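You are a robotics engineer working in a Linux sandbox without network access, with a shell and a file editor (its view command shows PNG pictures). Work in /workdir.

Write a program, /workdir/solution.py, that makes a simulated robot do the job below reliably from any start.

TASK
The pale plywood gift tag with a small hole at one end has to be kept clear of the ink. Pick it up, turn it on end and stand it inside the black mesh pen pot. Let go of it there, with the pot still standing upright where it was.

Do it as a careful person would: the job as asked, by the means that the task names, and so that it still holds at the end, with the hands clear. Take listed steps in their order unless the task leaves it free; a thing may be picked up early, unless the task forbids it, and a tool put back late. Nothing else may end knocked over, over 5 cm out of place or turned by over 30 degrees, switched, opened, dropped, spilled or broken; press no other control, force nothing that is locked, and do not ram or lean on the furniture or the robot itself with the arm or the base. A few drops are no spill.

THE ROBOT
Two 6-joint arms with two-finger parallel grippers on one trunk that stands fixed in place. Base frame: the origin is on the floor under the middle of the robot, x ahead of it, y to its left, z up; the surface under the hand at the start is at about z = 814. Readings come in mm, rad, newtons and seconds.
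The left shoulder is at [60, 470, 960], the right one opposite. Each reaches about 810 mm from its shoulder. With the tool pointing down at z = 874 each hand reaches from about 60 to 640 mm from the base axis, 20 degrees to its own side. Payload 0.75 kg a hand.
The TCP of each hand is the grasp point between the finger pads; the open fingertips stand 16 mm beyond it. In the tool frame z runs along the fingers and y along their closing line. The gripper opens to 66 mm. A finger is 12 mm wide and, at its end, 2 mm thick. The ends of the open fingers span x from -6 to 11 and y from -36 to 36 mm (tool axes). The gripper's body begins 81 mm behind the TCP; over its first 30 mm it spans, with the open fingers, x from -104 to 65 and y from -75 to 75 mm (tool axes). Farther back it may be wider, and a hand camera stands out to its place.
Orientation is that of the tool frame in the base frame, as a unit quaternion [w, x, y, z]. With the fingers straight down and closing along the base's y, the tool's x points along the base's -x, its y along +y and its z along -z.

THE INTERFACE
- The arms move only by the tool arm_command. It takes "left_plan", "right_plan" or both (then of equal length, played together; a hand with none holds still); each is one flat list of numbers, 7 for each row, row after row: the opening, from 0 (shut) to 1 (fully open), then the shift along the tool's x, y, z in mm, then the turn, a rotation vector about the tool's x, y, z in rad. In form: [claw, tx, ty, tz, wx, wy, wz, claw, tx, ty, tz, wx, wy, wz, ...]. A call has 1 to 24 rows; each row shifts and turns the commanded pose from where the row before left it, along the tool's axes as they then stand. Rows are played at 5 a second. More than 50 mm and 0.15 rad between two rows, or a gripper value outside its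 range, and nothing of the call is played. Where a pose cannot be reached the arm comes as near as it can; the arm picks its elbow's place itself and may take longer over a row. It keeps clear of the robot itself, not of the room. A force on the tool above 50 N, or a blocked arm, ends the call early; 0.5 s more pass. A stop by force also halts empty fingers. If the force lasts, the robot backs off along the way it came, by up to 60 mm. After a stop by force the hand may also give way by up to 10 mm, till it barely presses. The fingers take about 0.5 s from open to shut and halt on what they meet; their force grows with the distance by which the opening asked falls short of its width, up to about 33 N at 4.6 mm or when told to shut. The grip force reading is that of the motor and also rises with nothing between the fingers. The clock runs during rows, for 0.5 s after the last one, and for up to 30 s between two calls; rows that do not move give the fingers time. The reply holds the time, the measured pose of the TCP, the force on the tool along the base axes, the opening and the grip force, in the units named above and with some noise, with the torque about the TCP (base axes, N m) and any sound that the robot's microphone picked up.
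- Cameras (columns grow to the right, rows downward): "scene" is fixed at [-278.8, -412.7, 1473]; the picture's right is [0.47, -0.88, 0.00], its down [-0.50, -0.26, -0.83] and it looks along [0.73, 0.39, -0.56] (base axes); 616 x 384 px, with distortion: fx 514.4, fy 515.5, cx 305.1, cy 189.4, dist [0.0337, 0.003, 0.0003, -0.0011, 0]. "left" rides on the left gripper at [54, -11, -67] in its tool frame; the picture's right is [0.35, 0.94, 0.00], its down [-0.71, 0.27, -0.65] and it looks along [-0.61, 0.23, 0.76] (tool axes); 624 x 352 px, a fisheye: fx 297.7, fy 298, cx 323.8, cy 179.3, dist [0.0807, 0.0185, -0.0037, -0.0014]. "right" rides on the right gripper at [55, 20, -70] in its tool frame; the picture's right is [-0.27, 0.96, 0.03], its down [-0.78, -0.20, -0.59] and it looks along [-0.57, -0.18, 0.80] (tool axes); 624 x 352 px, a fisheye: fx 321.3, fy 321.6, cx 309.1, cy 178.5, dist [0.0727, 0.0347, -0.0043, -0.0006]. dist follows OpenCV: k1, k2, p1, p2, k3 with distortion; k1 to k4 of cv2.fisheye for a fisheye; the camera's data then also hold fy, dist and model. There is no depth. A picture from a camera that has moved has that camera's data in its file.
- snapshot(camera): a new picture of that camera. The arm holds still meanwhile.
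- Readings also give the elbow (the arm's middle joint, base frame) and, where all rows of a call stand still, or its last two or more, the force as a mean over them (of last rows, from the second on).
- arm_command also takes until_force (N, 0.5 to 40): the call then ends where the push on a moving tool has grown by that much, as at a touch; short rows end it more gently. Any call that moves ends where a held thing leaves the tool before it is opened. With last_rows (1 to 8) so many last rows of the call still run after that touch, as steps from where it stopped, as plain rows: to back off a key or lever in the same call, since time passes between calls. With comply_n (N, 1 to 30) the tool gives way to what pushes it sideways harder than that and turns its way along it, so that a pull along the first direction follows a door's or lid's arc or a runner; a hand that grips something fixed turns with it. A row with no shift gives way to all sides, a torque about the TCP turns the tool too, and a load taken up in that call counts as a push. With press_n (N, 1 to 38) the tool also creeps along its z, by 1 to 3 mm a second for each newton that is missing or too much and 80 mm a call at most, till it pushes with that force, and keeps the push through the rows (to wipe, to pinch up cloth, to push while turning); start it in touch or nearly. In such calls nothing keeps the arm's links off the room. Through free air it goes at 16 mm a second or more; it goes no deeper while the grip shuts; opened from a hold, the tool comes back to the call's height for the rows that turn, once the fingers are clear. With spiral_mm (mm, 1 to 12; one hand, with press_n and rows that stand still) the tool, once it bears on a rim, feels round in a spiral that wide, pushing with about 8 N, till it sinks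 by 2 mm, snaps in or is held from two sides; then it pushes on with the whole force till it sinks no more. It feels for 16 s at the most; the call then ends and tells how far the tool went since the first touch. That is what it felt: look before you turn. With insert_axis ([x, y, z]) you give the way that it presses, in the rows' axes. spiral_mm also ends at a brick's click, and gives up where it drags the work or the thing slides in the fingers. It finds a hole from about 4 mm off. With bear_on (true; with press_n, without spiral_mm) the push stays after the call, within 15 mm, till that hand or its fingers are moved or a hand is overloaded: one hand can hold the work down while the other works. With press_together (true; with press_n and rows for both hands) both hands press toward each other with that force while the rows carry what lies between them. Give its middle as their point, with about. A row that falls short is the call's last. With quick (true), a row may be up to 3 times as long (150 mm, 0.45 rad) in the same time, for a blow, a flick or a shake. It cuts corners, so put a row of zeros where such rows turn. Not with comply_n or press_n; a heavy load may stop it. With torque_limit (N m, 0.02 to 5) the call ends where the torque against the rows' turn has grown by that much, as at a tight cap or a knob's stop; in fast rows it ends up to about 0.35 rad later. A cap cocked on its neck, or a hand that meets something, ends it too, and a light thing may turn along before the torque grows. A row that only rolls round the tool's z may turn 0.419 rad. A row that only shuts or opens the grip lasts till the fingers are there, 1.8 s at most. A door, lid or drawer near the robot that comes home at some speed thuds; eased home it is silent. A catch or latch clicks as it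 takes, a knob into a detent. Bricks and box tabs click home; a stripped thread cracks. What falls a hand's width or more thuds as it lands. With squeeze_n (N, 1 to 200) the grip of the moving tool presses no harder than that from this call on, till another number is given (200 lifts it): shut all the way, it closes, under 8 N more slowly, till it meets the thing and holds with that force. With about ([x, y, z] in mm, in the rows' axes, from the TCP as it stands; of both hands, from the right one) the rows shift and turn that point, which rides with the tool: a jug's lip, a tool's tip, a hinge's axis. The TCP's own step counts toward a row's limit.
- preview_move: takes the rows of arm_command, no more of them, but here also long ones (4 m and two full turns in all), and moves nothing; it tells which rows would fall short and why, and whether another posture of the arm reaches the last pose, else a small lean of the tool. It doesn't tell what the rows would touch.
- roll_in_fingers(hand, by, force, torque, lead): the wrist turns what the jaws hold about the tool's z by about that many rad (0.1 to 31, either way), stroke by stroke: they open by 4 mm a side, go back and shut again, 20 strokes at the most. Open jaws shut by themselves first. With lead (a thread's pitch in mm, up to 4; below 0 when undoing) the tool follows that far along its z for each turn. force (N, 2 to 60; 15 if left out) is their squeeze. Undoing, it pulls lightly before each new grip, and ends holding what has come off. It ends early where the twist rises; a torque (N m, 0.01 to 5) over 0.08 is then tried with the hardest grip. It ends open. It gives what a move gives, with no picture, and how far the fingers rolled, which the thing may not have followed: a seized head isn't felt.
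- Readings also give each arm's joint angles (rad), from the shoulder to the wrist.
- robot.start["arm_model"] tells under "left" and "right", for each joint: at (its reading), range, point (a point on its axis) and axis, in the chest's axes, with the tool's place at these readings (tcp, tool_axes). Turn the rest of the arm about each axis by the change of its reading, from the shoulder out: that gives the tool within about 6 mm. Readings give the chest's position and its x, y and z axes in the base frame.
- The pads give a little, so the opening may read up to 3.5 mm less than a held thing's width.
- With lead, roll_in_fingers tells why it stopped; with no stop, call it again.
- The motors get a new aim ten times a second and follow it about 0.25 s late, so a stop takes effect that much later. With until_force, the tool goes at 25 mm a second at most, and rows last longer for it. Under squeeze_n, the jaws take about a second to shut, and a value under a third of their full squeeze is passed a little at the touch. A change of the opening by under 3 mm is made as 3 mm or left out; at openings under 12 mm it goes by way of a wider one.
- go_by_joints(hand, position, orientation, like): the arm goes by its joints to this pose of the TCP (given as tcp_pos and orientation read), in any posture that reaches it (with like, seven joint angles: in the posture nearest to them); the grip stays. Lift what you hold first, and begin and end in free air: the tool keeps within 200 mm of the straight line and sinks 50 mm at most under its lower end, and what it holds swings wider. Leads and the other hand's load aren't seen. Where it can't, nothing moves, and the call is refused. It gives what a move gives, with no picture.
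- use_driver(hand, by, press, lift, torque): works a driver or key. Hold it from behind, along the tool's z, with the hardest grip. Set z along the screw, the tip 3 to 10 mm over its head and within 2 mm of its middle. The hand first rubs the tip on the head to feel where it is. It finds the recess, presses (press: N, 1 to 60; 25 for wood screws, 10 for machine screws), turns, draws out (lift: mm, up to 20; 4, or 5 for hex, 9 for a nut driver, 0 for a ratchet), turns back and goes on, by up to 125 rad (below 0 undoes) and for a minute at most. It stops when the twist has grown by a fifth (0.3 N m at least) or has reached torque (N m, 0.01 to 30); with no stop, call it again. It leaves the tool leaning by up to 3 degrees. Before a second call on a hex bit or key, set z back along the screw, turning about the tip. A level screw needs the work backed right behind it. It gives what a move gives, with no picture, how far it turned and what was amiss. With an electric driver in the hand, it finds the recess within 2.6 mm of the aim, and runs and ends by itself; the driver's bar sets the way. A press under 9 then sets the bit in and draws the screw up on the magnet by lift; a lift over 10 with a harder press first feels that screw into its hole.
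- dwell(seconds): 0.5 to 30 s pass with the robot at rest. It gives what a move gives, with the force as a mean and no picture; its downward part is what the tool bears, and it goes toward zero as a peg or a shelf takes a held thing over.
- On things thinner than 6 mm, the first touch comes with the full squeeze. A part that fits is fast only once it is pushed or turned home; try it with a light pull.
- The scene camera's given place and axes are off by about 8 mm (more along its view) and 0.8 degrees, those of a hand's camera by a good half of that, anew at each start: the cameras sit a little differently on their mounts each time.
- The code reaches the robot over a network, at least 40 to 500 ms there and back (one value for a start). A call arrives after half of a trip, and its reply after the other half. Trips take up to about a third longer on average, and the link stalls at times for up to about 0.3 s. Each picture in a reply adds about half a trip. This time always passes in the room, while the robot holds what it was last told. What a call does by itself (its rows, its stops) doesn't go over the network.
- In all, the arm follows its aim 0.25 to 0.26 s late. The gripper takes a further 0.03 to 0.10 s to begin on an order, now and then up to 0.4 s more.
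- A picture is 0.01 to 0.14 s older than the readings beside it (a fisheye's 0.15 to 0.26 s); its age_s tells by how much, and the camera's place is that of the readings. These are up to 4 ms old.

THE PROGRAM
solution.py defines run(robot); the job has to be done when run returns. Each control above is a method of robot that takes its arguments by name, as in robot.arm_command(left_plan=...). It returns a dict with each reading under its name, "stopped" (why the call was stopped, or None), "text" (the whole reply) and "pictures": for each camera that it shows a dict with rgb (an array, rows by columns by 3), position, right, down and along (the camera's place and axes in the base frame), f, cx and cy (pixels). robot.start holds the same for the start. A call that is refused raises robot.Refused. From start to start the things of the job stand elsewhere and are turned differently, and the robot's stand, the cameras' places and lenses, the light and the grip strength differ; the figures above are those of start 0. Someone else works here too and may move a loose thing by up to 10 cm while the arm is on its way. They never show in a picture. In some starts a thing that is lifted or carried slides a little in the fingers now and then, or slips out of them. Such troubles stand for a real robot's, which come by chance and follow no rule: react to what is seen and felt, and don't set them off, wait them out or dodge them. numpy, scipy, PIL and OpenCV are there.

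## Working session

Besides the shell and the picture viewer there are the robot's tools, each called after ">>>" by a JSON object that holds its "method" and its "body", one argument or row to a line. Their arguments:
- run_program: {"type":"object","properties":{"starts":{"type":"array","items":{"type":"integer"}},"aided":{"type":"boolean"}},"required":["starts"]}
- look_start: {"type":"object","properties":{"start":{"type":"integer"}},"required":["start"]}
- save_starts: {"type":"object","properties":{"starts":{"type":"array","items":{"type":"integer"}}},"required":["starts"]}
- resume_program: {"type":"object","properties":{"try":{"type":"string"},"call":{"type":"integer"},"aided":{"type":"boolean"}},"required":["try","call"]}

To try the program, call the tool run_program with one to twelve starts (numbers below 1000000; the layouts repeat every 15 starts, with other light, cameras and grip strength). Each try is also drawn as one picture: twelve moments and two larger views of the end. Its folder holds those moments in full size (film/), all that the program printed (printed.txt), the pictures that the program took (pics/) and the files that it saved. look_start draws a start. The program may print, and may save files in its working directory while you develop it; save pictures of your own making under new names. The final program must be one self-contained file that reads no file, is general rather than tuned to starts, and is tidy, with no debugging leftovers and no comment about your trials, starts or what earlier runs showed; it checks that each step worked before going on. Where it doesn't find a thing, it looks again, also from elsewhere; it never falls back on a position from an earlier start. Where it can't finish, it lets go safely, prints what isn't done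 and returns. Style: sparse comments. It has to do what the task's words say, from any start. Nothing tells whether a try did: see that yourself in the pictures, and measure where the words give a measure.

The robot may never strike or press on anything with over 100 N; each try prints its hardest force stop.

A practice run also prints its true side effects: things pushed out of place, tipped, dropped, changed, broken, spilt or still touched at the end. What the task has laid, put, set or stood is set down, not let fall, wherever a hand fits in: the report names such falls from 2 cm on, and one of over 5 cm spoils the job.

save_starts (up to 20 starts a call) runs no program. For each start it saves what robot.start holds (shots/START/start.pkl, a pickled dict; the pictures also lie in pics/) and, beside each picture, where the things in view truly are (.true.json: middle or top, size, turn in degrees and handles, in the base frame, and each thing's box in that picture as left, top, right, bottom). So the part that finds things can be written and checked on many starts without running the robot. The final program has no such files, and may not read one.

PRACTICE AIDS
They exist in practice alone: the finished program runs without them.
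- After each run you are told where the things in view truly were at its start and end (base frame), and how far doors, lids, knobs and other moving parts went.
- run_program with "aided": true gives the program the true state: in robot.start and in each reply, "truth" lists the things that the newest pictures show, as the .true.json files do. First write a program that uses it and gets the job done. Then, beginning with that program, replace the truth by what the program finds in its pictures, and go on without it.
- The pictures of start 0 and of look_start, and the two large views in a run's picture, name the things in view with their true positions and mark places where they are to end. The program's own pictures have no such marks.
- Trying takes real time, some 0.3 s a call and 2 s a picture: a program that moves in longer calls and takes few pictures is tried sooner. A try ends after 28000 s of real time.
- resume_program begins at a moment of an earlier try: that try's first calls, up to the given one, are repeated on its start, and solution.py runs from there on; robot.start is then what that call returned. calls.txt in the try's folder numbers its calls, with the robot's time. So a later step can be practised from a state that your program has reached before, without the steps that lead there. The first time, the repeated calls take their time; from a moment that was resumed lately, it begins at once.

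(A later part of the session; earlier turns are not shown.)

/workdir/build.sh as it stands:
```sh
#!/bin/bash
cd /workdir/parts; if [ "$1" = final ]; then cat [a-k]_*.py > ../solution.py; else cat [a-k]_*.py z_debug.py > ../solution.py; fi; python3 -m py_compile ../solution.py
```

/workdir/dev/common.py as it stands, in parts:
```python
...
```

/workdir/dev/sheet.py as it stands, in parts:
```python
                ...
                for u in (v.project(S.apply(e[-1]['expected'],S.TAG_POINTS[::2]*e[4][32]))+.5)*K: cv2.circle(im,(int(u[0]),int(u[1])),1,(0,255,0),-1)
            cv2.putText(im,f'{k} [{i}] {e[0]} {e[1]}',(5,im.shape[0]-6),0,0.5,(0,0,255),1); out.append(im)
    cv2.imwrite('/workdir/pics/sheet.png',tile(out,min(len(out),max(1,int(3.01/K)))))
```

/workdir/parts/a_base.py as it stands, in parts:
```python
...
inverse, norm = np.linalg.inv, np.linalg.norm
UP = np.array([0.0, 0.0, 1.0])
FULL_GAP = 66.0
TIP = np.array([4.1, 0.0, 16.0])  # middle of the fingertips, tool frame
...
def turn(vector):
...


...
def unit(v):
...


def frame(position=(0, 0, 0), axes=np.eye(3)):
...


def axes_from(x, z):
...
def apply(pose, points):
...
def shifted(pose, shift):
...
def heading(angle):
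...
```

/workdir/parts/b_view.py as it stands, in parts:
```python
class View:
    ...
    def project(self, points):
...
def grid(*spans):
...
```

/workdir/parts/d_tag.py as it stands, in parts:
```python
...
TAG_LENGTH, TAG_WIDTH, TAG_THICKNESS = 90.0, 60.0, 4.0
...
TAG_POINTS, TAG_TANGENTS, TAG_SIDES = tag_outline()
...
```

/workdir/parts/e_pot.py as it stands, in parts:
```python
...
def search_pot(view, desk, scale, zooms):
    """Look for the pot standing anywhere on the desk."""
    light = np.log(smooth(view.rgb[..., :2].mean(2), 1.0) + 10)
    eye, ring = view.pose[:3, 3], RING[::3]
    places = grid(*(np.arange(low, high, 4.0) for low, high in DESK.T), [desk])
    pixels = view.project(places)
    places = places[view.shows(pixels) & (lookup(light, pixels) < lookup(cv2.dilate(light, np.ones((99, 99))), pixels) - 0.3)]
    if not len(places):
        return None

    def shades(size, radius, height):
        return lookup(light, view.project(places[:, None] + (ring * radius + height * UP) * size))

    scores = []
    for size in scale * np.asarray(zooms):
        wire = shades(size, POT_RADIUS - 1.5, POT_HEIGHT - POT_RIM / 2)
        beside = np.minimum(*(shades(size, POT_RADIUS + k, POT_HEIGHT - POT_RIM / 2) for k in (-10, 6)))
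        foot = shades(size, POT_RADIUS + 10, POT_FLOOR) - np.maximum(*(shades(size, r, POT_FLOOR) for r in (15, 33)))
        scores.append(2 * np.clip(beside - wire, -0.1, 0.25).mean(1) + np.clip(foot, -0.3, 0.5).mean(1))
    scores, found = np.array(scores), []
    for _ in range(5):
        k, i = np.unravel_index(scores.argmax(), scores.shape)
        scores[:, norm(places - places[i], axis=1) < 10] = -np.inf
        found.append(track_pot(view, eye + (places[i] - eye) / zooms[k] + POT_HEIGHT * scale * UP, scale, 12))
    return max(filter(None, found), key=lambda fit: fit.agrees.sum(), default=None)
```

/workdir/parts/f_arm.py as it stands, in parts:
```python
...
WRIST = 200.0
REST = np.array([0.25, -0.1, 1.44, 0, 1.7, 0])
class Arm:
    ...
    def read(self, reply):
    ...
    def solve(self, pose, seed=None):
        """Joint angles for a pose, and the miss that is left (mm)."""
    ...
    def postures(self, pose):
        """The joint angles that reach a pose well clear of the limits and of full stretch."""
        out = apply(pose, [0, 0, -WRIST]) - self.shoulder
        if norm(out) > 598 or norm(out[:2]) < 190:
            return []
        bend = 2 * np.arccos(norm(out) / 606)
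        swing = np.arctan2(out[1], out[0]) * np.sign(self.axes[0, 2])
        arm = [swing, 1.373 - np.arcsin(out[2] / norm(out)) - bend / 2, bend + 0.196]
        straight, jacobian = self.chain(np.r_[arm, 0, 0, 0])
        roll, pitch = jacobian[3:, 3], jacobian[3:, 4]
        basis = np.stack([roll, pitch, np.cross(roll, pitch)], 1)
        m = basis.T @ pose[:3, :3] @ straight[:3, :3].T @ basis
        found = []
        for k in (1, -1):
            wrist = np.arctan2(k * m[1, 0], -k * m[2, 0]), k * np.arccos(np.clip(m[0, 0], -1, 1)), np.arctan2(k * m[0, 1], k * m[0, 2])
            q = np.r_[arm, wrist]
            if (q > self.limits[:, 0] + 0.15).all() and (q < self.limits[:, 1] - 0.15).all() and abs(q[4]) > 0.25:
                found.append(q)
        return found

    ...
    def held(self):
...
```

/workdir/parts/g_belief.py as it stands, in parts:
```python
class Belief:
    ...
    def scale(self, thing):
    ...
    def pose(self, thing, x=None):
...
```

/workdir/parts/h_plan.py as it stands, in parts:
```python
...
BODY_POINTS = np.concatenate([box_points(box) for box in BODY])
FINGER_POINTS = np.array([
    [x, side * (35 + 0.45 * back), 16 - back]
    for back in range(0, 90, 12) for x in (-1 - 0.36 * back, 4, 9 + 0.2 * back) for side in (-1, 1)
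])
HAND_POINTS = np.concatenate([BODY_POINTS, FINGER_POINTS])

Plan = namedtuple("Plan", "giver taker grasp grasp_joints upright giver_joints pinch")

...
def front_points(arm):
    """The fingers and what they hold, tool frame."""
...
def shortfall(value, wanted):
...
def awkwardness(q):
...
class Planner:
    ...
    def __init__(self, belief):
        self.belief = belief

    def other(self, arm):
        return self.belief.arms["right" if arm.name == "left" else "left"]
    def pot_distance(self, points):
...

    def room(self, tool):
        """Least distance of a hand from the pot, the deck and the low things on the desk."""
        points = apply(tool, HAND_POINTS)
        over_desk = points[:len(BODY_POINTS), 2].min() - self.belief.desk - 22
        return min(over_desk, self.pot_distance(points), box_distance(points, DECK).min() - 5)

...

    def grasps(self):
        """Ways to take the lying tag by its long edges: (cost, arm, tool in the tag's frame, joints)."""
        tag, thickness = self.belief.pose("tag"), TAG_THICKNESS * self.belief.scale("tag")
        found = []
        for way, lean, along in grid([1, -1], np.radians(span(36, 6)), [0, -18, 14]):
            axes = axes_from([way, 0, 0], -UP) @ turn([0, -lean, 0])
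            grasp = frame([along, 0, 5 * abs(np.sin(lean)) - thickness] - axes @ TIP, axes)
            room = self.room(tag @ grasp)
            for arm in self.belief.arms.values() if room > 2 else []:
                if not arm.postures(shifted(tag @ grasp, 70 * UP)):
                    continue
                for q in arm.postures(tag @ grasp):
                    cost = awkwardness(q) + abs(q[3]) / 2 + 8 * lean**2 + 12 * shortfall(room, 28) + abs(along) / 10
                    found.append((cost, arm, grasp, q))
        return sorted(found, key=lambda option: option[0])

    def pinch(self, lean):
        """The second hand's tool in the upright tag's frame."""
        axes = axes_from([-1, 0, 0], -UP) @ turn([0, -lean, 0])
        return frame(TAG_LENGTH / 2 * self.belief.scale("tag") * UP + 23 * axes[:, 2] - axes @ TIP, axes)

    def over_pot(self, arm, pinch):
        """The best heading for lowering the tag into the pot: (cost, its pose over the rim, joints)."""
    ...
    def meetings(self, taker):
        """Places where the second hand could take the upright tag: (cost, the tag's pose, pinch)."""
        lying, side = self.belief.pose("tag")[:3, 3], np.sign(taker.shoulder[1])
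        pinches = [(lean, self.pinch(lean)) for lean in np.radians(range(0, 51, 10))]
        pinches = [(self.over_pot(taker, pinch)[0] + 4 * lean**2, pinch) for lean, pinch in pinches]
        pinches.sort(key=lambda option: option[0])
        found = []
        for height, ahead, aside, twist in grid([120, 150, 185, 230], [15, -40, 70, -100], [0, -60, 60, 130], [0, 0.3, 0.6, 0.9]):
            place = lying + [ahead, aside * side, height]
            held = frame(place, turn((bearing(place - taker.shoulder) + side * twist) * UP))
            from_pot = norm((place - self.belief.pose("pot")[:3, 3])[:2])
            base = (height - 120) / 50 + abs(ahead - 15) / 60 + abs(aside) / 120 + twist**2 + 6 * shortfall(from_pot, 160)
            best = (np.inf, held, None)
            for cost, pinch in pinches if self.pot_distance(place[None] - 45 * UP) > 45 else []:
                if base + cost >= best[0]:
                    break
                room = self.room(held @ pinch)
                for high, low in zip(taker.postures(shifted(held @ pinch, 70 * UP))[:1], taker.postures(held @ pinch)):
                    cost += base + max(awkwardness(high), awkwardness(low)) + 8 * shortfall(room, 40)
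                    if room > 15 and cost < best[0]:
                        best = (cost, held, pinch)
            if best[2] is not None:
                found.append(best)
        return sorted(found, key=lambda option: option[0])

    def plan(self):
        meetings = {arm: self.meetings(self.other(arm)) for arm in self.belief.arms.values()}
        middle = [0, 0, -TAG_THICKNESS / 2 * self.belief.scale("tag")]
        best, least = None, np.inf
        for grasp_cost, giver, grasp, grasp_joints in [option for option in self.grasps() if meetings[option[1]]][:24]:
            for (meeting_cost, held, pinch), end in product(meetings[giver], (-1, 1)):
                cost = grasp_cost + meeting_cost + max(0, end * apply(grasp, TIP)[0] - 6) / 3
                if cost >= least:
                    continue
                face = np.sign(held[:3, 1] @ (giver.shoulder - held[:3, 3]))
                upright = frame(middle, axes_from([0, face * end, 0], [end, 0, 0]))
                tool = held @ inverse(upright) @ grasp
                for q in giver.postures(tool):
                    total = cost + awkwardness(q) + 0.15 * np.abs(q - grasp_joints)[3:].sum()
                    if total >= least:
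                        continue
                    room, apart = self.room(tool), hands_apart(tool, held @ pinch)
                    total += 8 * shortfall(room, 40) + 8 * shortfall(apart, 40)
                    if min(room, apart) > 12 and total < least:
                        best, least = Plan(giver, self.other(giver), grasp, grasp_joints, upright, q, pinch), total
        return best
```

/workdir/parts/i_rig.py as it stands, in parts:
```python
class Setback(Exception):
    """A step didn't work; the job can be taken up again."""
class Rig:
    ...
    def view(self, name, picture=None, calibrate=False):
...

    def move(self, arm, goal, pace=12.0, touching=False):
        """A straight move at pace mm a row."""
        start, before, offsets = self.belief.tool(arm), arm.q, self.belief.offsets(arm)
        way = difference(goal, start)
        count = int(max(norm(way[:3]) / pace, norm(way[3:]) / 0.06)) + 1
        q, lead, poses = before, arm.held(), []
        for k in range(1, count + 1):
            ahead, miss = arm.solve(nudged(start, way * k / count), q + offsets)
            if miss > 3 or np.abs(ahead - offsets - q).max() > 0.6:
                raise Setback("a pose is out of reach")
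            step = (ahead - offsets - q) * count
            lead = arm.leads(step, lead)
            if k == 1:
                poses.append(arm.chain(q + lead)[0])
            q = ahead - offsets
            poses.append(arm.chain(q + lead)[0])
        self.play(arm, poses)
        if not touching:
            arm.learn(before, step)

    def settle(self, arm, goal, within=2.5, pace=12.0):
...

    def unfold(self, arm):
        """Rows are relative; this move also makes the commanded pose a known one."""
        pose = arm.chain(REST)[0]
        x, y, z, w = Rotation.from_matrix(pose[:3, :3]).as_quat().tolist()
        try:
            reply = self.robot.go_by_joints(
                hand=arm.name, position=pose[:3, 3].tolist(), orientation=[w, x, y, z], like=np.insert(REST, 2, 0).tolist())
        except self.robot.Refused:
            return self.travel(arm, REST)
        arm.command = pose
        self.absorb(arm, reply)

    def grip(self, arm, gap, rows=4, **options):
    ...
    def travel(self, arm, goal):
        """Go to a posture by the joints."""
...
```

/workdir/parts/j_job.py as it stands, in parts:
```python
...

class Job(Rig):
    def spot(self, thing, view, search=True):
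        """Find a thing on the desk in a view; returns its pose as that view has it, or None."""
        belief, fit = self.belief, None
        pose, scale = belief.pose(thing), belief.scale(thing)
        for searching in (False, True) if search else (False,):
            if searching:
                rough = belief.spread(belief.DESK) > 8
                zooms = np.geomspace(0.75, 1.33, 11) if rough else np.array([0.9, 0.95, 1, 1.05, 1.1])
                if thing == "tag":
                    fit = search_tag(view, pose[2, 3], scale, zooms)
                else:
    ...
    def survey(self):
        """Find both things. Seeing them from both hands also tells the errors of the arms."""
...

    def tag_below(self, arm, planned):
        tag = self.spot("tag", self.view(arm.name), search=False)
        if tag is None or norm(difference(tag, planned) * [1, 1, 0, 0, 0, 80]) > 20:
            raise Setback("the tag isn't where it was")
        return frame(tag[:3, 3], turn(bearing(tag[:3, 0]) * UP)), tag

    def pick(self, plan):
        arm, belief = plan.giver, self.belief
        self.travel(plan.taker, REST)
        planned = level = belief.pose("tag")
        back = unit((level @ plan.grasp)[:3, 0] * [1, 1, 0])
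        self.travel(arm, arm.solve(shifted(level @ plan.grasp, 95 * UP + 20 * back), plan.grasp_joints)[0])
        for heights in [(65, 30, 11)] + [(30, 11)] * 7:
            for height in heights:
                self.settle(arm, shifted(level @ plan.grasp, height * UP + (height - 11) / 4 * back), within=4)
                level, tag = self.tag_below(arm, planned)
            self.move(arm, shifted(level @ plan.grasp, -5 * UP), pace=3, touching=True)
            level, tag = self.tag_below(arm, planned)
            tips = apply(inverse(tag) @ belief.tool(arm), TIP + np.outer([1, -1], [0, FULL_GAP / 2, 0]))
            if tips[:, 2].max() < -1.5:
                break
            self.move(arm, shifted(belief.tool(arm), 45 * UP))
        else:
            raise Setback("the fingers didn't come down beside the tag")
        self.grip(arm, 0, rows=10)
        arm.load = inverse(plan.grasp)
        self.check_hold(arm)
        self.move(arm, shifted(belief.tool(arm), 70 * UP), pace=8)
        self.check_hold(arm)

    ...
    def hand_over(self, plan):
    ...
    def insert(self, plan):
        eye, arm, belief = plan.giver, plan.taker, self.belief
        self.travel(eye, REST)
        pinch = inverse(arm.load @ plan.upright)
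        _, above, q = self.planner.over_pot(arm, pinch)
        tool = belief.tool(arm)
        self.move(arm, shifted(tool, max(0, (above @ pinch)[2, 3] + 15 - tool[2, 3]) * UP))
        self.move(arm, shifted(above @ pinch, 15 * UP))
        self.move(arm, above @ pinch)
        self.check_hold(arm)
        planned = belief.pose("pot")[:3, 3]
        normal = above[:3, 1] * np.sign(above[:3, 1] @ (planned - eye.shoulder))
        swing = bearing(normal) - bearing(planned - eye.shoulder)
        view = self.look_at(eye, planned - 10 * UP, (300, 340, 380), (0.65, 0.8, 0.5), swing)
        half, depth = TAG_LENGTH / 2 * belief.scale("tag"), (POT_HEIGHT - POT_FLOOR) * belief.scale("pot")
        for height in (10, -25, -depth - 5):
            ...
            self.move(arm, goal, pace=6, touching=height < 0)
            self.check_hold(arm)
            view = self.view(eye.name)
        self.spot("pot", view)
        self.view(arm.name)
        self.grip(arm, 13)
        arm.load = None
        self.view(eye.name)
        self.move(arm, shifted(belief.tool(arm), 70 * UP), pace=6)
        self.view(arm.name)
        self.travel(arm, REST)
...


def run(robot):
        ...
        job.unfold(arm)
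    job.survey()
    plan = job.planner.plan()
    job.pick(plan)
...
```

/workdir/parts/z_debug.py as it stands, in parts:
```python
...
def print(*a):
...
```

View /workdir/pics/sheet.png

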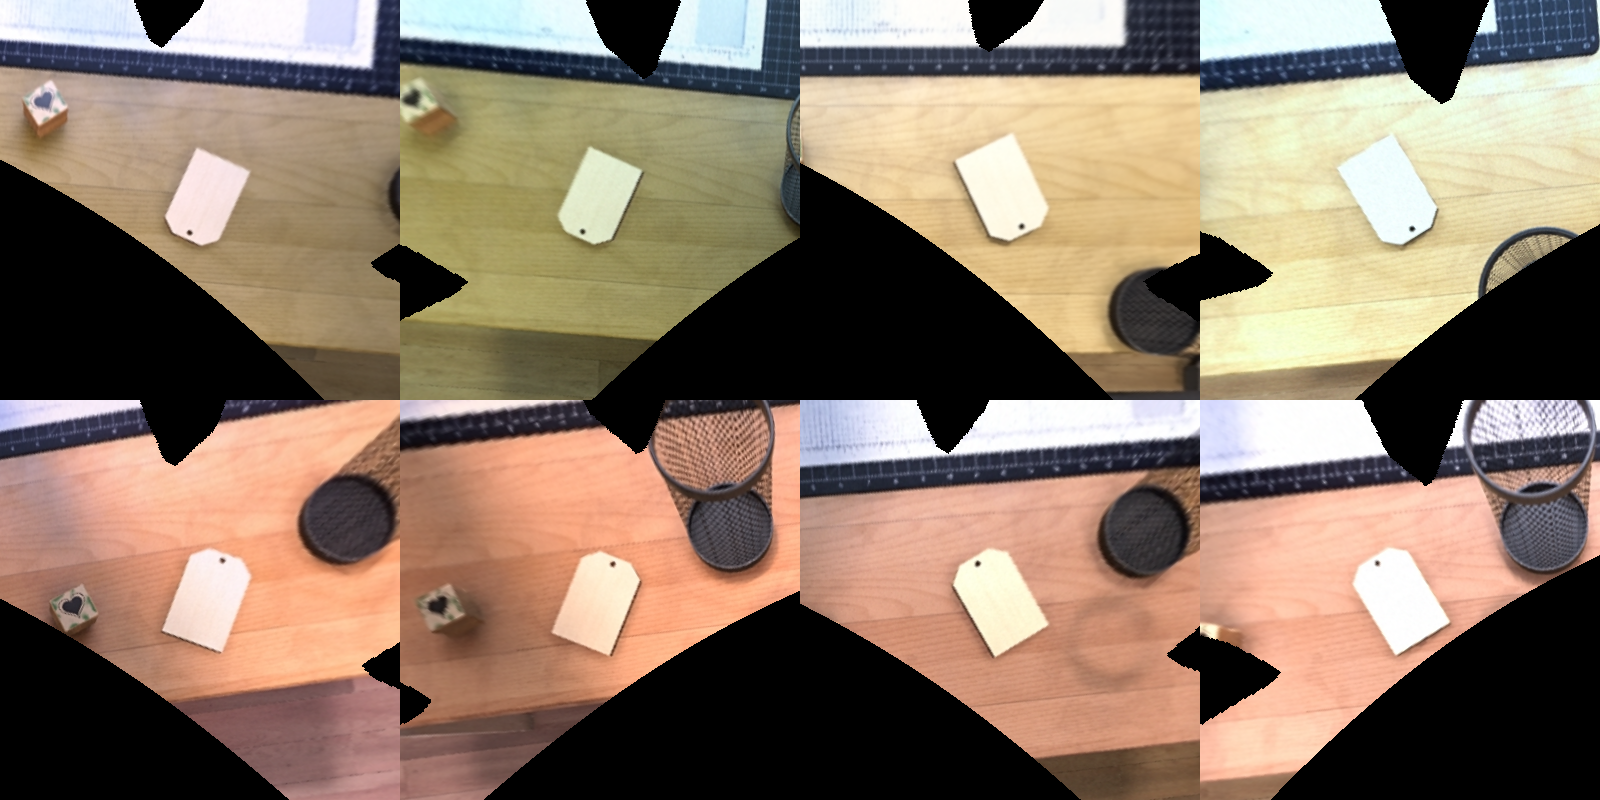

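```bash
cd /workdir; cat > dev/ed.py <<'E'
def sub(f,a,b,n=1):
    s=open('/workdir/parts/'+f).read(); assert a in s,(f,a); open('/workdir/parts/'+f,'w').write(s.replace(a,b,n))
def between(f,a,b,new):
    s=open('/workdir/parts/'+f).read(); i=s.index(a); j=s.index(b,i) if b else len(s); open('/workdir/parts/'+f,'w').write(s[:i]+new+s[j:])
E
cd dev; python3 - <<'E'
from ed import *
sub('h_plan.py','''Plan = namedtuple(''','''SHUT_POINTS = np.concatenate([BODY_POINTS, FINGER_POINTS - np.sign(FINGER_POINTS) * [0, FULL_GAP / 2, 0]])

Plan = namedtuple(''')
sub('h_plan.py','''FINGER_POINTS])

SHUT''','''FINGER_POINTS])
SHUT''')
sub('h_plan.py','def room(self, tool):','def room(self, tool, hand=HAND_POINTS):')
sub('h_plan.py','''        points = apply(tool, HAND_POINTS)
        over''','''        points = apply(tool, hand)
        over''')
sub('h_plan.py','''        self.belief = belief
''','''        self.belief = belief
        self.free_spot = None  # where the tag was first seen: clear desk
''')
sub('h_plan.py','def grasps(self):','def grasps(self, tag):')
sub('h_plan.py','''tag, thickness = self.belief.pose("tag"), TAG_THICKNESS * self.belief.scale("tag")''','''thickness = TAG_THICKNESS * self.belief.scale("tag")''')
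sub('h_plan.py','if room > 2 else','if room > 5 else')
sub('h_plan.py','''        for grasp_cost, giver, grasp, grasp_joints in [option for option in self.grasps() if meetings[option[1]]][:24]:''','''        grasps = [option for option in self.grasps(self.belief.pose("tag")) if meetings[option[1]]]
        for grasp_cost, giver, grasp, grasp_joints in grasps[:24]:''')
sub('h_plan.py','''lying, side = self.belief.pose("tag")[:3, 3], np.sign(taker.shoulder[1])''','''side = np.sign(taker.shoulder[1])''')
sub('h_plan.py','place = lying + [','place = self.free_spot + [')
sub('h_plan.py','''    def pinch(self, lean):''','''    def slide(self):
        """A stroke of the shut fingertips that draws the tag into the clear: (arm, start, shift, joints over the start)."""
        tag = self.belief.pose("tag")
        outline = apply(tag, TAG_POINTS * self.belief.scale("tag"))
        back, away = (self.free_spot - tag[:3, 3]) * [1, 1, 0], unit((tag - self.belief.pose("pot"))[:3, 3] * [1, 1, 0])
        for shift in (back, back + 25 * away, back / 2 + 30 * away, back / 4 + 50 * away):
            shift = shift * min(1, 100 / max(norm(shift), 1))
            passing = min(self.pot_distance(outline + k * shift) for k in np.linspace(0.1, 1, 8))
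            if norm(shift) < 30 or passing < min(self.pot_distance(outline) - 1, 10):
                continue
            best, least = None, np.inf
            for lean, toward, roll in grid(np.radians([12, 24, 34]), *[np.radians(range(0, 360, 30))] * 2):
                axes = turn(lean * np.cross(UP, heading(toward))) @ axes_from(heading(roll), -UP)
                start = frame(tag[:3, 3] + 12 * unit(shift) - axes @ TIP, axes)
                room = min(self.room(shifted(start, k * shift), SHUT_POINTS) for k in (0, 0.5, 1))
                base = 4 * lean**2 + 12 * shortfall(room, 35)
                for arm in self.belief.arms.values() if room > 5 and base < least else []:
                    stops = [arm.postures(shifted(start, move))[:1] for move in (70 * UP, 0, shift, shift + 40 * UP)]
                    if all(stops) and np.ptp(stops, axis=0).max() < 1.2:
                        cost = base + max(awkwardness(q) for q, in stops)
                        if cost < least:
                            best, least = (arm, start, shift, stops[0][0]), cost
            if best:
                return best
        return None

    def pinch(self, lean):''')
sub('f_arm.py','''                found.append(q)
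        return found''','''                found.append(q)
        return sorted(found, key=lambda q: abs(q[3]))''')
sub('i_rig.py','''    def unfold(''','''    def lift(self, arm, height, pace=8.0):
        """Straight up, as far as the arm's reach allows."""
        tool = self.belief.tool(arm)
        for rise in np.arange(height, 5, -10):
            if norm(apply(tool, [0, 0, -WRIST]) + rise * UP - arm.shoulder) < 601:
                return self.move(arm, shifted(tool, rise * UP), pace)

    def unfold(''')
sub('j_job.py','''    def tag_below(''','''    def slide(self):
        stroke = self.planner.slide()
        if stroke is None:
            return False
        arm, start, shift, q = stroke
        self.travel(self.planner.other(arm), REST)
        self.travel(arm, q)
        self.grip(arm, 6)
        self.settle(arm, shifted(start, 20 * UP), within=4)
        self.view(arm.name)
        self.move(arm, shifted(start, -10 * UP), pace=4, touching=True)
        self.move(arm, shifted(start, shift - 10 * UP), pace=6, touching=True, start=shifted(start, -10 * UP))
        self.view(arm.name)
        self.lift(arm, 60)
        self.grip(arm, FULL_GAP)
        return True

    def prepare(self):
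        self.survey()
        tag = self.belief.pose("tag")
        if self.planner.free_spot is None:
            self.planner.free_spot = tag[:3, 3]
        self.plan = self.planner.plan()
        if (self.plan is None or self.planner.room(tag @ self.plan.grasp) < 15) and self.slide():
            self.survey()
            self.plan = self.planner.plan()
        if self.plan is None:
            raise Setback("the tag can't be reached where it lies")

    def recover(self):
        """Lift the hands out of whatever they were doing, and open those that hold nothing."""
        tools = {arm: self.belief.tool(arm) for arm in self.arms.values()}
        meeting = norm(np.subtract(*tools.values())[:3, 3]) < 130
        for arm, tool in tools.items():
            if arm.gap < 0.4:
                arm.load = None
            rise = self.belief.pose("pot")[2, 3] + 20 - apply(tool, front_points(arm))[:, 2].min()
            if meeting and self.plan:
                rise = 70 * (arm is self.plan.taker)
            if arm.load is None and arm.opening == 0:
                self.grip(arm, arm.gap + 10)
            self.lift(arm, rise)
        for arm in tools:
            if arm.load is None and arm.opening < 1:
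                self.grip(arm, FULL_GAP)

    def attempt(self):
        self.recover()
        if all(arm.load is None for arm in self.arms.values()):
            self.prepare()
            self.pick(self.plan)
        if self.plan.giver.load is not None:
            self.hand_over(self.plan)
        self.insert(self.plan)

    def tag_below(''')
sub('j_job.py','''class Job(Rig):
''','''class Job(Rig):
    plan = None

''')
sub('j_job.py','self.move(arm, shifted(belief.tool(arm), 45 * UP))','self.lift(arm, 45)')
sub('j_job.py','self.move(arm, shifted(belief.tool(arm), 70 * UP), pace=8)','self.lift(arm, 70)')
sub('j_job.py','self.move(arm, shifted(belief.tool(arm), 70 * UP), pace=6)','self.lift(arm, 70, pace=6)')
sub('j_job.py','''        tool = belief.tool(arm)
        self.move(arm, shifted(tool, max(0, (above @ pinch)[2, 3] + 15 - tool[2, 3]) * UP))
''','''        self.lift(arm, (above @ pinch - belief.tool(arm))[2, 3] + 15)
''')
sub('j_job.py','''        _, above, q = self.planner.over_pot(arm, pinch)
''','''        _, above, q = self.planner.over_pot(arm, pinch)
        if above is None:
            raise Setback("the pot can't be reached")
''')
between('j_job.py','''    job.survey()
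    plan = job''',None,'''    for _ in range(5):
        try:
            job.attempt()
            return
        except (Setback, robot.Refused) as trouble:
            print("setback:", trouble)


''')
sub('i_rig.py','''pace=12.0, touching=False):''','''pace=12.0, touching=False, start=None):''')
sub('i_rig.py','''        start, before, offsets = self.belief.tool(arm), arm.q, self.belief.offsets(arm)
''','''        start = self.belief.tool(arm) if start is None else start
        before, offsets = arm.q, self.belief.offsets(arm)
''')
sub('i_rig.py','q, lead, poses = before, arm.held(), []','q, lead, poses = arm.solve(start, before + offsets)[0] - offsets, arm.held(), []')
E
cd ..; ./build.sh
```

```text
(no output)
```

>>> {"method": "run_program", "body": {
  "starts": [5,0,1,2],
  "aided": true
}}

```text
start 5: the program ran to its end; ended at 195 s after 98 calls; force stops 0; side effects: none; picture: runs/011_start5/film.png
truly, at the start (base frame, mm): plywood gift tag middle [428.0, 41.0, 726.0], turned 156.0 degrees; pen pot middle [434.0, -177.0, 771.0], turned -48.0 degrees; long acrylic block middle [546.0, -297.0, 736.0], turned -59.0 degrees; poppy field cling stamp middle [546.0, -297.0, 726.0], turned 121.0 degrees; stamp cleaner spray trigger middle [464.0, -574.0, 896.0], turned to -0.0 degrees (shut 0.0, open 20.0); wooden heart stamp middle [509.0, 198.0, 735.0], turned -59.0 degrees; stamp scrub pad middle [587.0, -473.0, 732.0], turned -63.0 degrees
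truly, at the end (base frame, mm): plywood gift tag middle [441.0, -178.0, 771.0], turned 159.0 degrees; pen pot middle [434.0, -177.0, 771.0], turned -48.0 degrees; stamp cleaner spray trigger middle [464.0, -574.0, 896.0], turned to -0.0 degrees (shut 0.0, open 20.0); stamp cleaner spray middle [486.0, -593.0, 831.0], turned -41.0 degrees; long acrylic block middle [546.0, -297.0, 736.0], turned -59.0 degrees
truly, parts that move: stamp cleaner spray trigger turns from 0 (shut) to 20 (open) degrees: -0 at the start, -0 to -0 on the way, -0 at the end; poppy stamp case lid turns from 0 (shut) to 184 (open) degrees: -0 at the start, -0 to -0 on the way, -0 at the end
setback: the tag isn't where it was
setback: stopped in row 8 (left hand): the held thing left the tool; the commanded pose is now the measured one

start 0: the program ran to its end; ended at 211 s after 94 calls; force stops 0; side effects: none; picture: runs/011_start0/film.png
truly, at the start (base frame, mm): plywood gift tag middle [395.0, -38.0, 817.0], turned -155.0 degrees; pen pot middle [272.0, -187.0, 867.0], turned -6.0 degrees; wooden heart stamp middle [434.0, 182.0, 827.0], turned -89.0 degrees; long acrylic block middle [590.0, -361.0, 827.0], turned -85.0 degrees; poppy field cling stamp middle [590.0, -362.0, 816.0], turned 95.0 degrees
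truly, at the end (base frame, mm): plywood gift tag middle [395.0, -38.0, 817.0], turned -155.0 degrees; pen pot middle [272.0, -187.0, 867.0], turned -6.0 degrees; wooden heart stamp middle [434.0, 182.0, 827.0], turned -89.0 degrees; grid paper middle [692.0, 69.0, 818.0], its own corners [[546.0, 302.0, 818.0], [539.0, -160.0, 818.0], [839.0, -164.0, 818.0], [845.0, 298.0, 818.0]], 100% lying open; white card strip middle [710.0, 66.0, 820.0], its own corners [[682.0, 142.0, 820.0], [677.0, -8.0, 820.0], [738.0, -10.0, 820.0], [743.0, 140.0, 821.0]], 100% lying open; folded white card base middle [712.0, 95.0, 819.0], its own corners [[658.0, 170.0, 820.0], [656.0, 21.0, 820.0], [656.0, 21.0, 818.0], [658.0, 170.0, 818.0]], 52% lying open; long acrylic block middle [590.0, -361.0, 827.0], turned -85.0 degrees; black ink pad middle [769.0, -88.0, 828.0], turned -69.0 degrees; poppy field cling stamp middle [590.0, -362.0, 816.0], turned 95.0 degrees; black cutting mat middle [759.0, 63.0, 816.0], turned -91.0 degrees; dragonfly cling stamp middle [705.0, 230.0, 822.0], turned -80.0 degrees; wheat ear cling stamp middle [688.0, 297.0, 822.0], turned 10.0 degrees
truly, parts that move: stamp cleaner spray trigger turns from 0 (shut) to 20 (open) degrees: -0 at the start, -0 to -0 on the way, -0 at the end
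setback: the tag isn't where it was
setback: the tag isn't where it was
setback: the tag isn't where it was
setback: the tag isn't where it was
setback: the tag isn't where it was

start 1: the program ran to its end; ended at 127 s after 56 calls; force stops 0; side effects: none; picture: runs/011_start1/film.png
truly, at the start (base frame, mm): plywood gift tag middle [400.0, 29.0, 787.0], turned -22.0 degrees; pen pot middle [471.0, -103.0, 835.0], turned 29.0 degrees; wooden heart stamp middle [386.0, 162.0, 796.0], turned -64.0 degrees
truly, at the end (base frame, mm): plywood gift tag middle [461.0, -101.0, 830.0], turned 149.0 degrees; pen pot middle [464.0, -102.0, 835.0], turned 28.0 degrees; wooden heart stamp middle [386.0, 162.0, 796.0], turned -64.0 degrees; long acrylic block middle [650.0, -405.0, 797.0], turned -32.0 degrees; poppy field cling stamp middle [650.0, -405.0, 786.0], turned 148.0 degrees
truly, parts that move: plate of the stamping platform turns from 0 (shut) to 108 (open) degrees: -0.2 at the start, -0.2 to -0.2 on the way, -0.2 at the end; poppy stamp case lid turns from 0 (shut) to 184 (open) degrees: -0 at the start, -0 to -0 on the way, -0 at the end

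start 2: the program ran to its end; ended at 172 s after 73 calls; force stops 0; side effects: none; picture: runs/011_start2/film.png
truly, at the start (base frame, mm): plywood gift tag middle [434.0, 93.0, 797.0], turned 31.0 degrees; pen pot middle [501.0, -51.0, 846.0], turned -116.0 degrees; wooden heart stamp middle [386.0, 268.0, 807.0], turned -96.0 degrees
truly, at the end (base frame, mm): plywood gift tag middle [500.0, -49.0, 846.0], turned 138.0 degrees; pen pot middle [499.0, -51.0, 846.0], turned -117.0 degrees; wooden heart stamp middle [386.0, 268.0, 807.0], turned -96.0 degrees; stamp cleaner spray trigger middle [660.0, -638.0, 983.0], turned to -0.0 degrees (shut 0.0, open 20.0); long acrylic block middle [638.0, -309.0, 807.0], turned -64.0 degrees; poppy field cling stamp middle [638.0, -310.0, 797.0], turned 116.0 degrees
truly, parts that move: stamp cleaner spray trigger turns from 0 (shut) to 20 (open) degrees: -0 at the start, -0 to -0 on the way, -0 at the end; poppy stamp case lid turns from 0 (shut) to 184 (open) degrees: -0 at the start, -0 to -0 on the way, -0 at the end
setback: the tag isn't where it was
```

```bash
cd /workdir; for s in 0 1; do echo == $s; grep -v 'travel\|spot pot.*err' runs/011_start$s/dbg.txt | sed 's/ held \[.*//; s/tilt.*yaw [-0-9.]*//' | cut -c1-170 | head -$((s==0?17:60)); done; echo == 5;  grep  'STOP\|TEXT\|setback\|held [lr]\|grip\|PLAN' runs/011_start5/dbg.txt | cut -c1-150; cd dev; python3 sheet.py 0.75 11:0 5,6,7,8 11:1 14,15,16,17,18,19,20,21
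```

```text
== 0
[0] c3 spot tag scene [382.7 -41.7 813.7] sc 1.053 err [-12.2  -3.7  -5.3] 
[1] c5 spot tag left [374.5 -41.2 824. ] sc 1.046 err [-20.5  -3.2   5. ] 
[2] c7 spot tag right none
[3] c9 spot tag left [385.9 -39.2 818.4] sc 1.063 err [-9.1 -1.2 -0.6] 
[3] c9 spot pot left none
[4] c11 spot tag right [390.  -37.6 819.5] sc 1.066 err [-5.   0.4  0.5] 
[4] c11 spot pot right none
PLAN right lean 12 along 0 room 35 end -1 xup -1.0 at [ 15.  60. 155.] pinch 50 offs [-0.8  0.1  0.2  1.9  1.5 -1.4 -0.2  0.2  0.3  1.1 -0.7  4.5]
   move c14 right attempt/pick miss [ 1.7  1.3  2.   0.6 -0.2 -0.3] F [1.5 2.7 6.1] gap 66.0
[5] c15 spot tag right [394.3 -36.1 816.8] sc 1.073 err [-0.7  1.9 -2.2]  tips [ 14.6 -35.4  67.3] [15.2 30.6 66.9]
   move c16 right attempt/pick miss [-1.2 -0.6 -0.9 -0.4  0.4 -0. ] F [ -9.9 -14.1   2. ] gap 66.0
[6] c17 spot tag right [394.3 -36.3 816.9] sc 1.074 err [-0.7  1.7 -2.1]  tips [  5.9 -33.   26.9] [ 6.1 33.  26.8]
   move c18 right attempt/pick miss [ 0.2  0.9  1.8  0.2 -0.2  0.1] F [ -9.  -12.3   1.9] gap 66.0
[7] c19 spot tag right none
setback: the tag isn't where it was
   move c20 right attempt/recover miss [ 1.4 -0.9 -5.  -0.4  0.2  0.1] F [-2.1 -1.3 -9.2] gap 66.0
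[8] c21 spot tag scene [399.  -33.7 813.3] sc 1.073 err [ 4.   4.3 -5.7] 
== 1
[0] c3 spot tag scene [399.7  25.1 794.2] sc 1.027 err [-0.3 -3.9  5.2] 
[1] c5 spot tag left none
[2] c7 spot tag right [398.   26.6 792.5] sc 1.029 err [-2.  -2.4  3.5] 
[3] c9 spot tag left [401.9  27.7 790.3] sc 1.029 err [ 1.9 -1.4  1.3] 
[4] c11 spot tag right [400.8  28.3 791.5] sc 1.029 err [ 0.8 -0.7  2.5] 
PLAN left lean 6 along 0 room 27 end 1 xup -1.0 at [ 15.  -1. 125.] pinch 30 offs [ 0.6  0.2  0.1 -2.4 -0.8 -0.   1.  -0.  -0.3 -1.7 -1.2 -1.7]
   move c14 left attempt/pick miss [-0.5  0.2  0.1  0.4  0.3  0.2] F [-14.5  17.9   0.8] gap 65.9
[5] c15 spot tag left [399.9  29.9 789.6] sc 1.032 err [-0.1  0.9  0.6]  tips [-13.8  32.   65.2] [-13.3 -33.8  63.8]
   move c16 left attempt/pick miss [ 2.  -1.2  1.2 -0.4 -0.1  0.2] F [-0.3  0.9  5.4] gap 65.9
[6] c17 spot tag left [400.1  30.7 789.4] sc 1.032 err [0.1 1.7 0.4]  tips [-2.7 31.5 28.2] [ -2.5 -34.4  28.1]
   move c18 left attempt/pick miss [-0.3 -0.2 -0.1 -0.   0.1  0.2] F [-14.8  17.1   2.5] gap 65.9
[7] c19 spot tag left [400.   31.  789.2] sc 1.033 err [-0.   2.   0.2]  tips [-0.2 32.3  7.9] [  0.  -33.6   7.8]
   move c20 left attempt/pick miss [ 0.6 -1.2  5.5 -0.5 -0.3 -0.3] F [ 3.8 -5.9 12.3] gap 65.9
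[8] c21 spot tag left [400.4  30.7 789.3] sc 1.033 err [0.4 1.7 0.3]  tips [ 0.9 32.1 -3.5] [  0.5 -33.8  -3.2]
grip c22 left to 0.0: 60.6 force 22.8
   move c23 left attempt/pick miss [-1.   2.8 -6.1  0.9  0.4  0.1] F [-0.1  2.1 -9.2] gap 60.6
[9] c26 held left d [ 0.3 -0.2 -1.6  0.1 -0.2 -0.1] err [2.1 2.3 0.7] 
   move c28 right attempt/hand_over miss [ 2.6  0.1 -1.8  0.1  0.2 -0.1] F [17.1 24.9  5.3] gap 65.9
   move c29 right attempt/hand_over miss [-1.1  0.7 -0.6  0.2 -0.   0.3] F [2.5 6.2 6.4] gap 65.9
grip c31 right to 0.0: 3.0 force 22.9
[11] c32 held left d [ 0.1  0.1 -0.  -0.3 -0.3 -0.8] err [ 2.2  2.4 -0.3] 
grip c33 left to 66.0: 65.9 force 0.0
   move c34 left attempt/hand_over miss [ 1.1 -2.8  2.7 -0.4  0.1 -0.1] F [  7.5 -10.  -11.4] gap 65.9
[12] c35 held left d [ 1.3  0.3  1.2 -0.3  0.  -0.1] err [2.5 2.7 0.9] 
   move c38 right attempt/insert miss [-0.5 -0.2  0.3 -0.1  0.1  0. ] F [-13.7 -20.6  -8.9] gap 3.0
   move c39 right attempt/insert miss [ 0.5 -0.4  3.3  0.  -0.6 -0.3] F [17.2 13.5  2.9] gap 3.0
   move c40 right attempt/insert miss [ 1.1 -0.3  1.6  0.2  0.  -0. ] F [2.2 1.8 6.1] gap 3.0
[13] c42 held left d [-4.3 -1.   1.2 -0.1 -0.3  1. ] err [0.1 2.8 1.4] 
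   move c43 right attempt/insert miss [-0.3 -0.9 -0.3 -0.1  0.1  0.2] F [3.  1.2 5.7] gap 3.0
[14] c44 held left d [ 0.1  0.4  0.6 -0.4  0.8  0.4] err [-0.8  3.4  2.4] 
   move c45 right attempt/insert miss [-0.1  0.  -2.1 -0.2 -0.2  0.4] F [-1.8 -2.5  3. ] gap 3.0
[15] c46 held left d [-1.6  1.2  1.5  2.9  4.3 -4.4] err [-2.5  4.1  2.6] 
   move c47 right attempt/insert miss [ 1.7  2.2  7.5  0.7 -1.   0.4] F [ 3.4  2.7 10.5] gap 3.0
grip c50 right to 13.0: 12.2 force 0.1
   move c52 right attempt/insert miss [-2.  -0.8 -3.7 -0.5  0.3  0.2] F [-0.8 -1.7 -7.9] gap 12.8
== 5
PLAN left lean 6 along 0 room 42 end -1 xup -1.0 at [ 15. -61. 155.] pinch 20 offs [ 0.1  0.1 -0.1 -1.7  0.3  1.7  0.1  0.  -0.3  0.1 -1.4 -0.3]
setback: the tag isn't where it was
PLAN left lean 6 along 0 room 42 end -1 xup -1.0 at [ 66. -33. 156.] pinch 20 offs [ 0.1  0.1 -0.  -1.9  0.5  1.9  0.4  0.2 -0.3 -0.1 -1.6 -0.1]
grip c38 left to 0.0: 56.0 force 21.4
  STOP 39 attempt/pick stopped in row 8 (left hand): the held thing left the tool; the commanded pose is now the measured one
setback: stopped in row 8 (left hand): the held thing left the tool; the commanded pose is now the measured one
grip c40 left to 10.0: 9.7 force 0.1
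grip c42 left to 66.0: 65.7 force 0.1
PLAN left lean 6 along 0 room 42 end -1 xup -1.0 at [ 67. -33. 155.] pinch 20 offs [ 0.3 -0.  -0.2 -2.1  0.9  2.4  0.5  0.  -0.5 -0.2 -1.2  0.1]
grip c62 left to 0.0: 56.0 force 22.2
[25] c66 held left d [ 0.3 -0.2 -0.6 -0.3 -0.7 -0. ] err [2.8 5.6 1.4] tilt 91 yaw -42.0
grip c71 right to 0.0: 2.9 force 21.9
[27] c72 held left d [ 0.   0.1 -0.  -1.4 -1.7 -0.6] err [2.8 4.7 1.4] tilt 93 yaw -41.0
grip c73 left to 66.0: 65.9 force 0.1
[28] c75 held left d [ 0.3  0.5  0.2  0.9  1.2 -0.9] err [4.1 5.2 1.6] tilt 92 yaw -41.0
[29] c83 held left d [-2.7 -1.9 -2.5  0.3  0.5  4.4] err [ 3.3  4.  -0.7] tilt 89 yaw -144.0
[30] c85 held left d [ 1.  -0.3  0.1  0.2  0.1 -1.9] err [ 3.5  3.7 -0.9] tilt 91 yaw -48.0
[31] c87 held left d [-2.   1.3  0.8 -0.9 -0.6 -1.5] err [ 1.6  4.4 -0.1] tilt 91 yaw -73.0
grip c91 right to 13.0: 13.1 force 0.0Traceback (most recent call last):
  File "/workdir/dev/sheet.py", line 14, in <module>
    e=L[i]; v=getview(e)
      ~^^^
IndexError: list index out of range
```

View /workdir/pics/sheet.png

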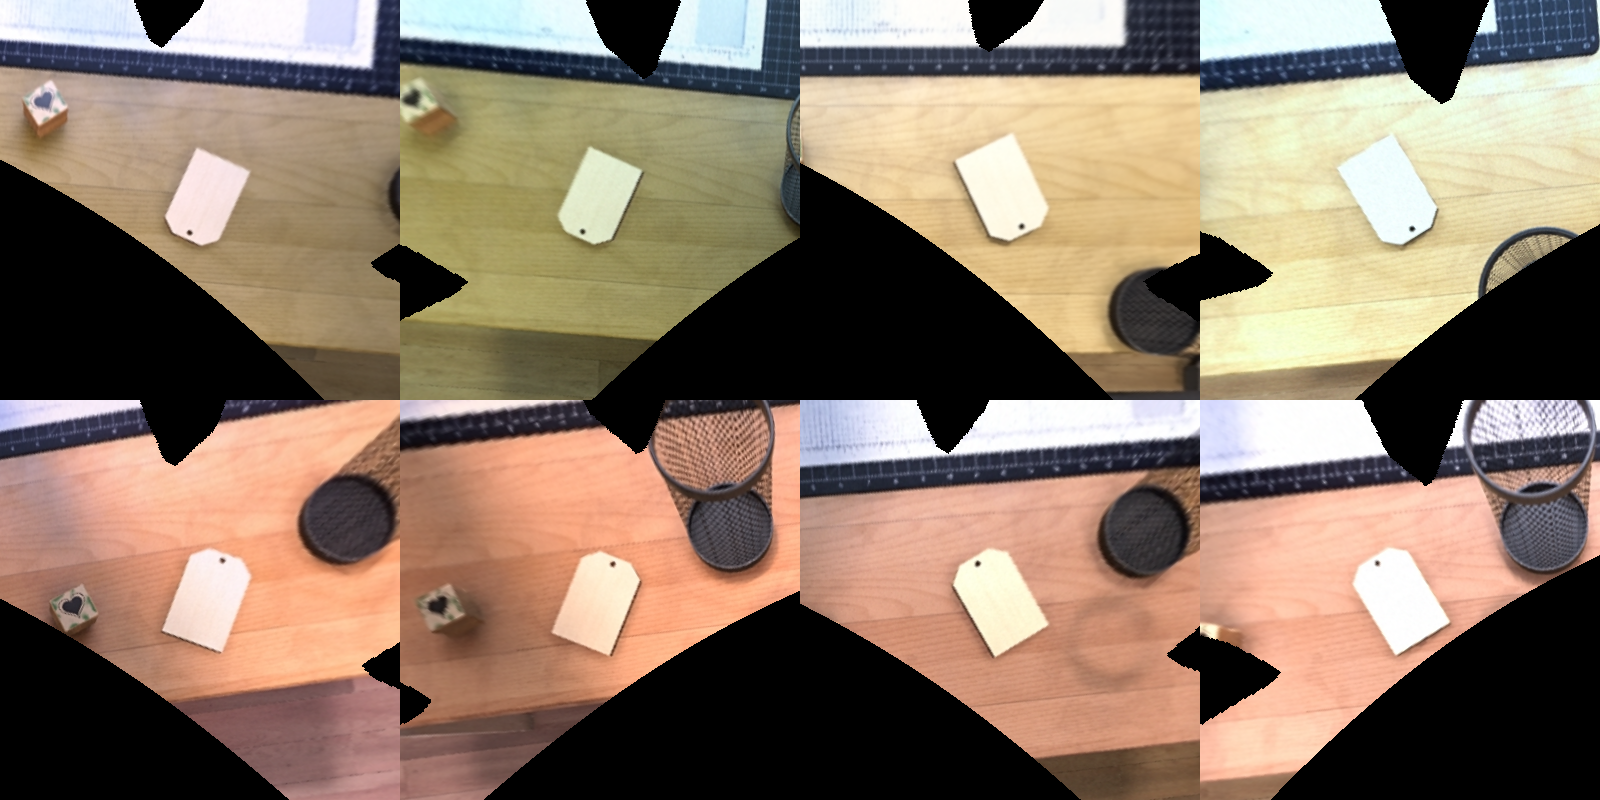

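```bash
cd /workdir/dev; python3 - <<'E'
s=open('sheet.py').read()
s=s.replace("            cv2.putText","""            if e[-1].get('fit') is not None:
                for u in (v.project(S.apply(e[-1]['fit'],S.TAG_POINTS[::2]*e[4][32]))+.5)*K: cv2.circle(im,(int(u[0]),int(u[1])),1,(0,0,255),-1)
            cv2.putText""")
open('sheet.py','w').write(s)
E
python3 sheet.py 1 11:0 2,7 11:1 1,13,15,16,-3,-2,-1 11:5 -1,-2 11:2 -1
```

```text
(no output)
```

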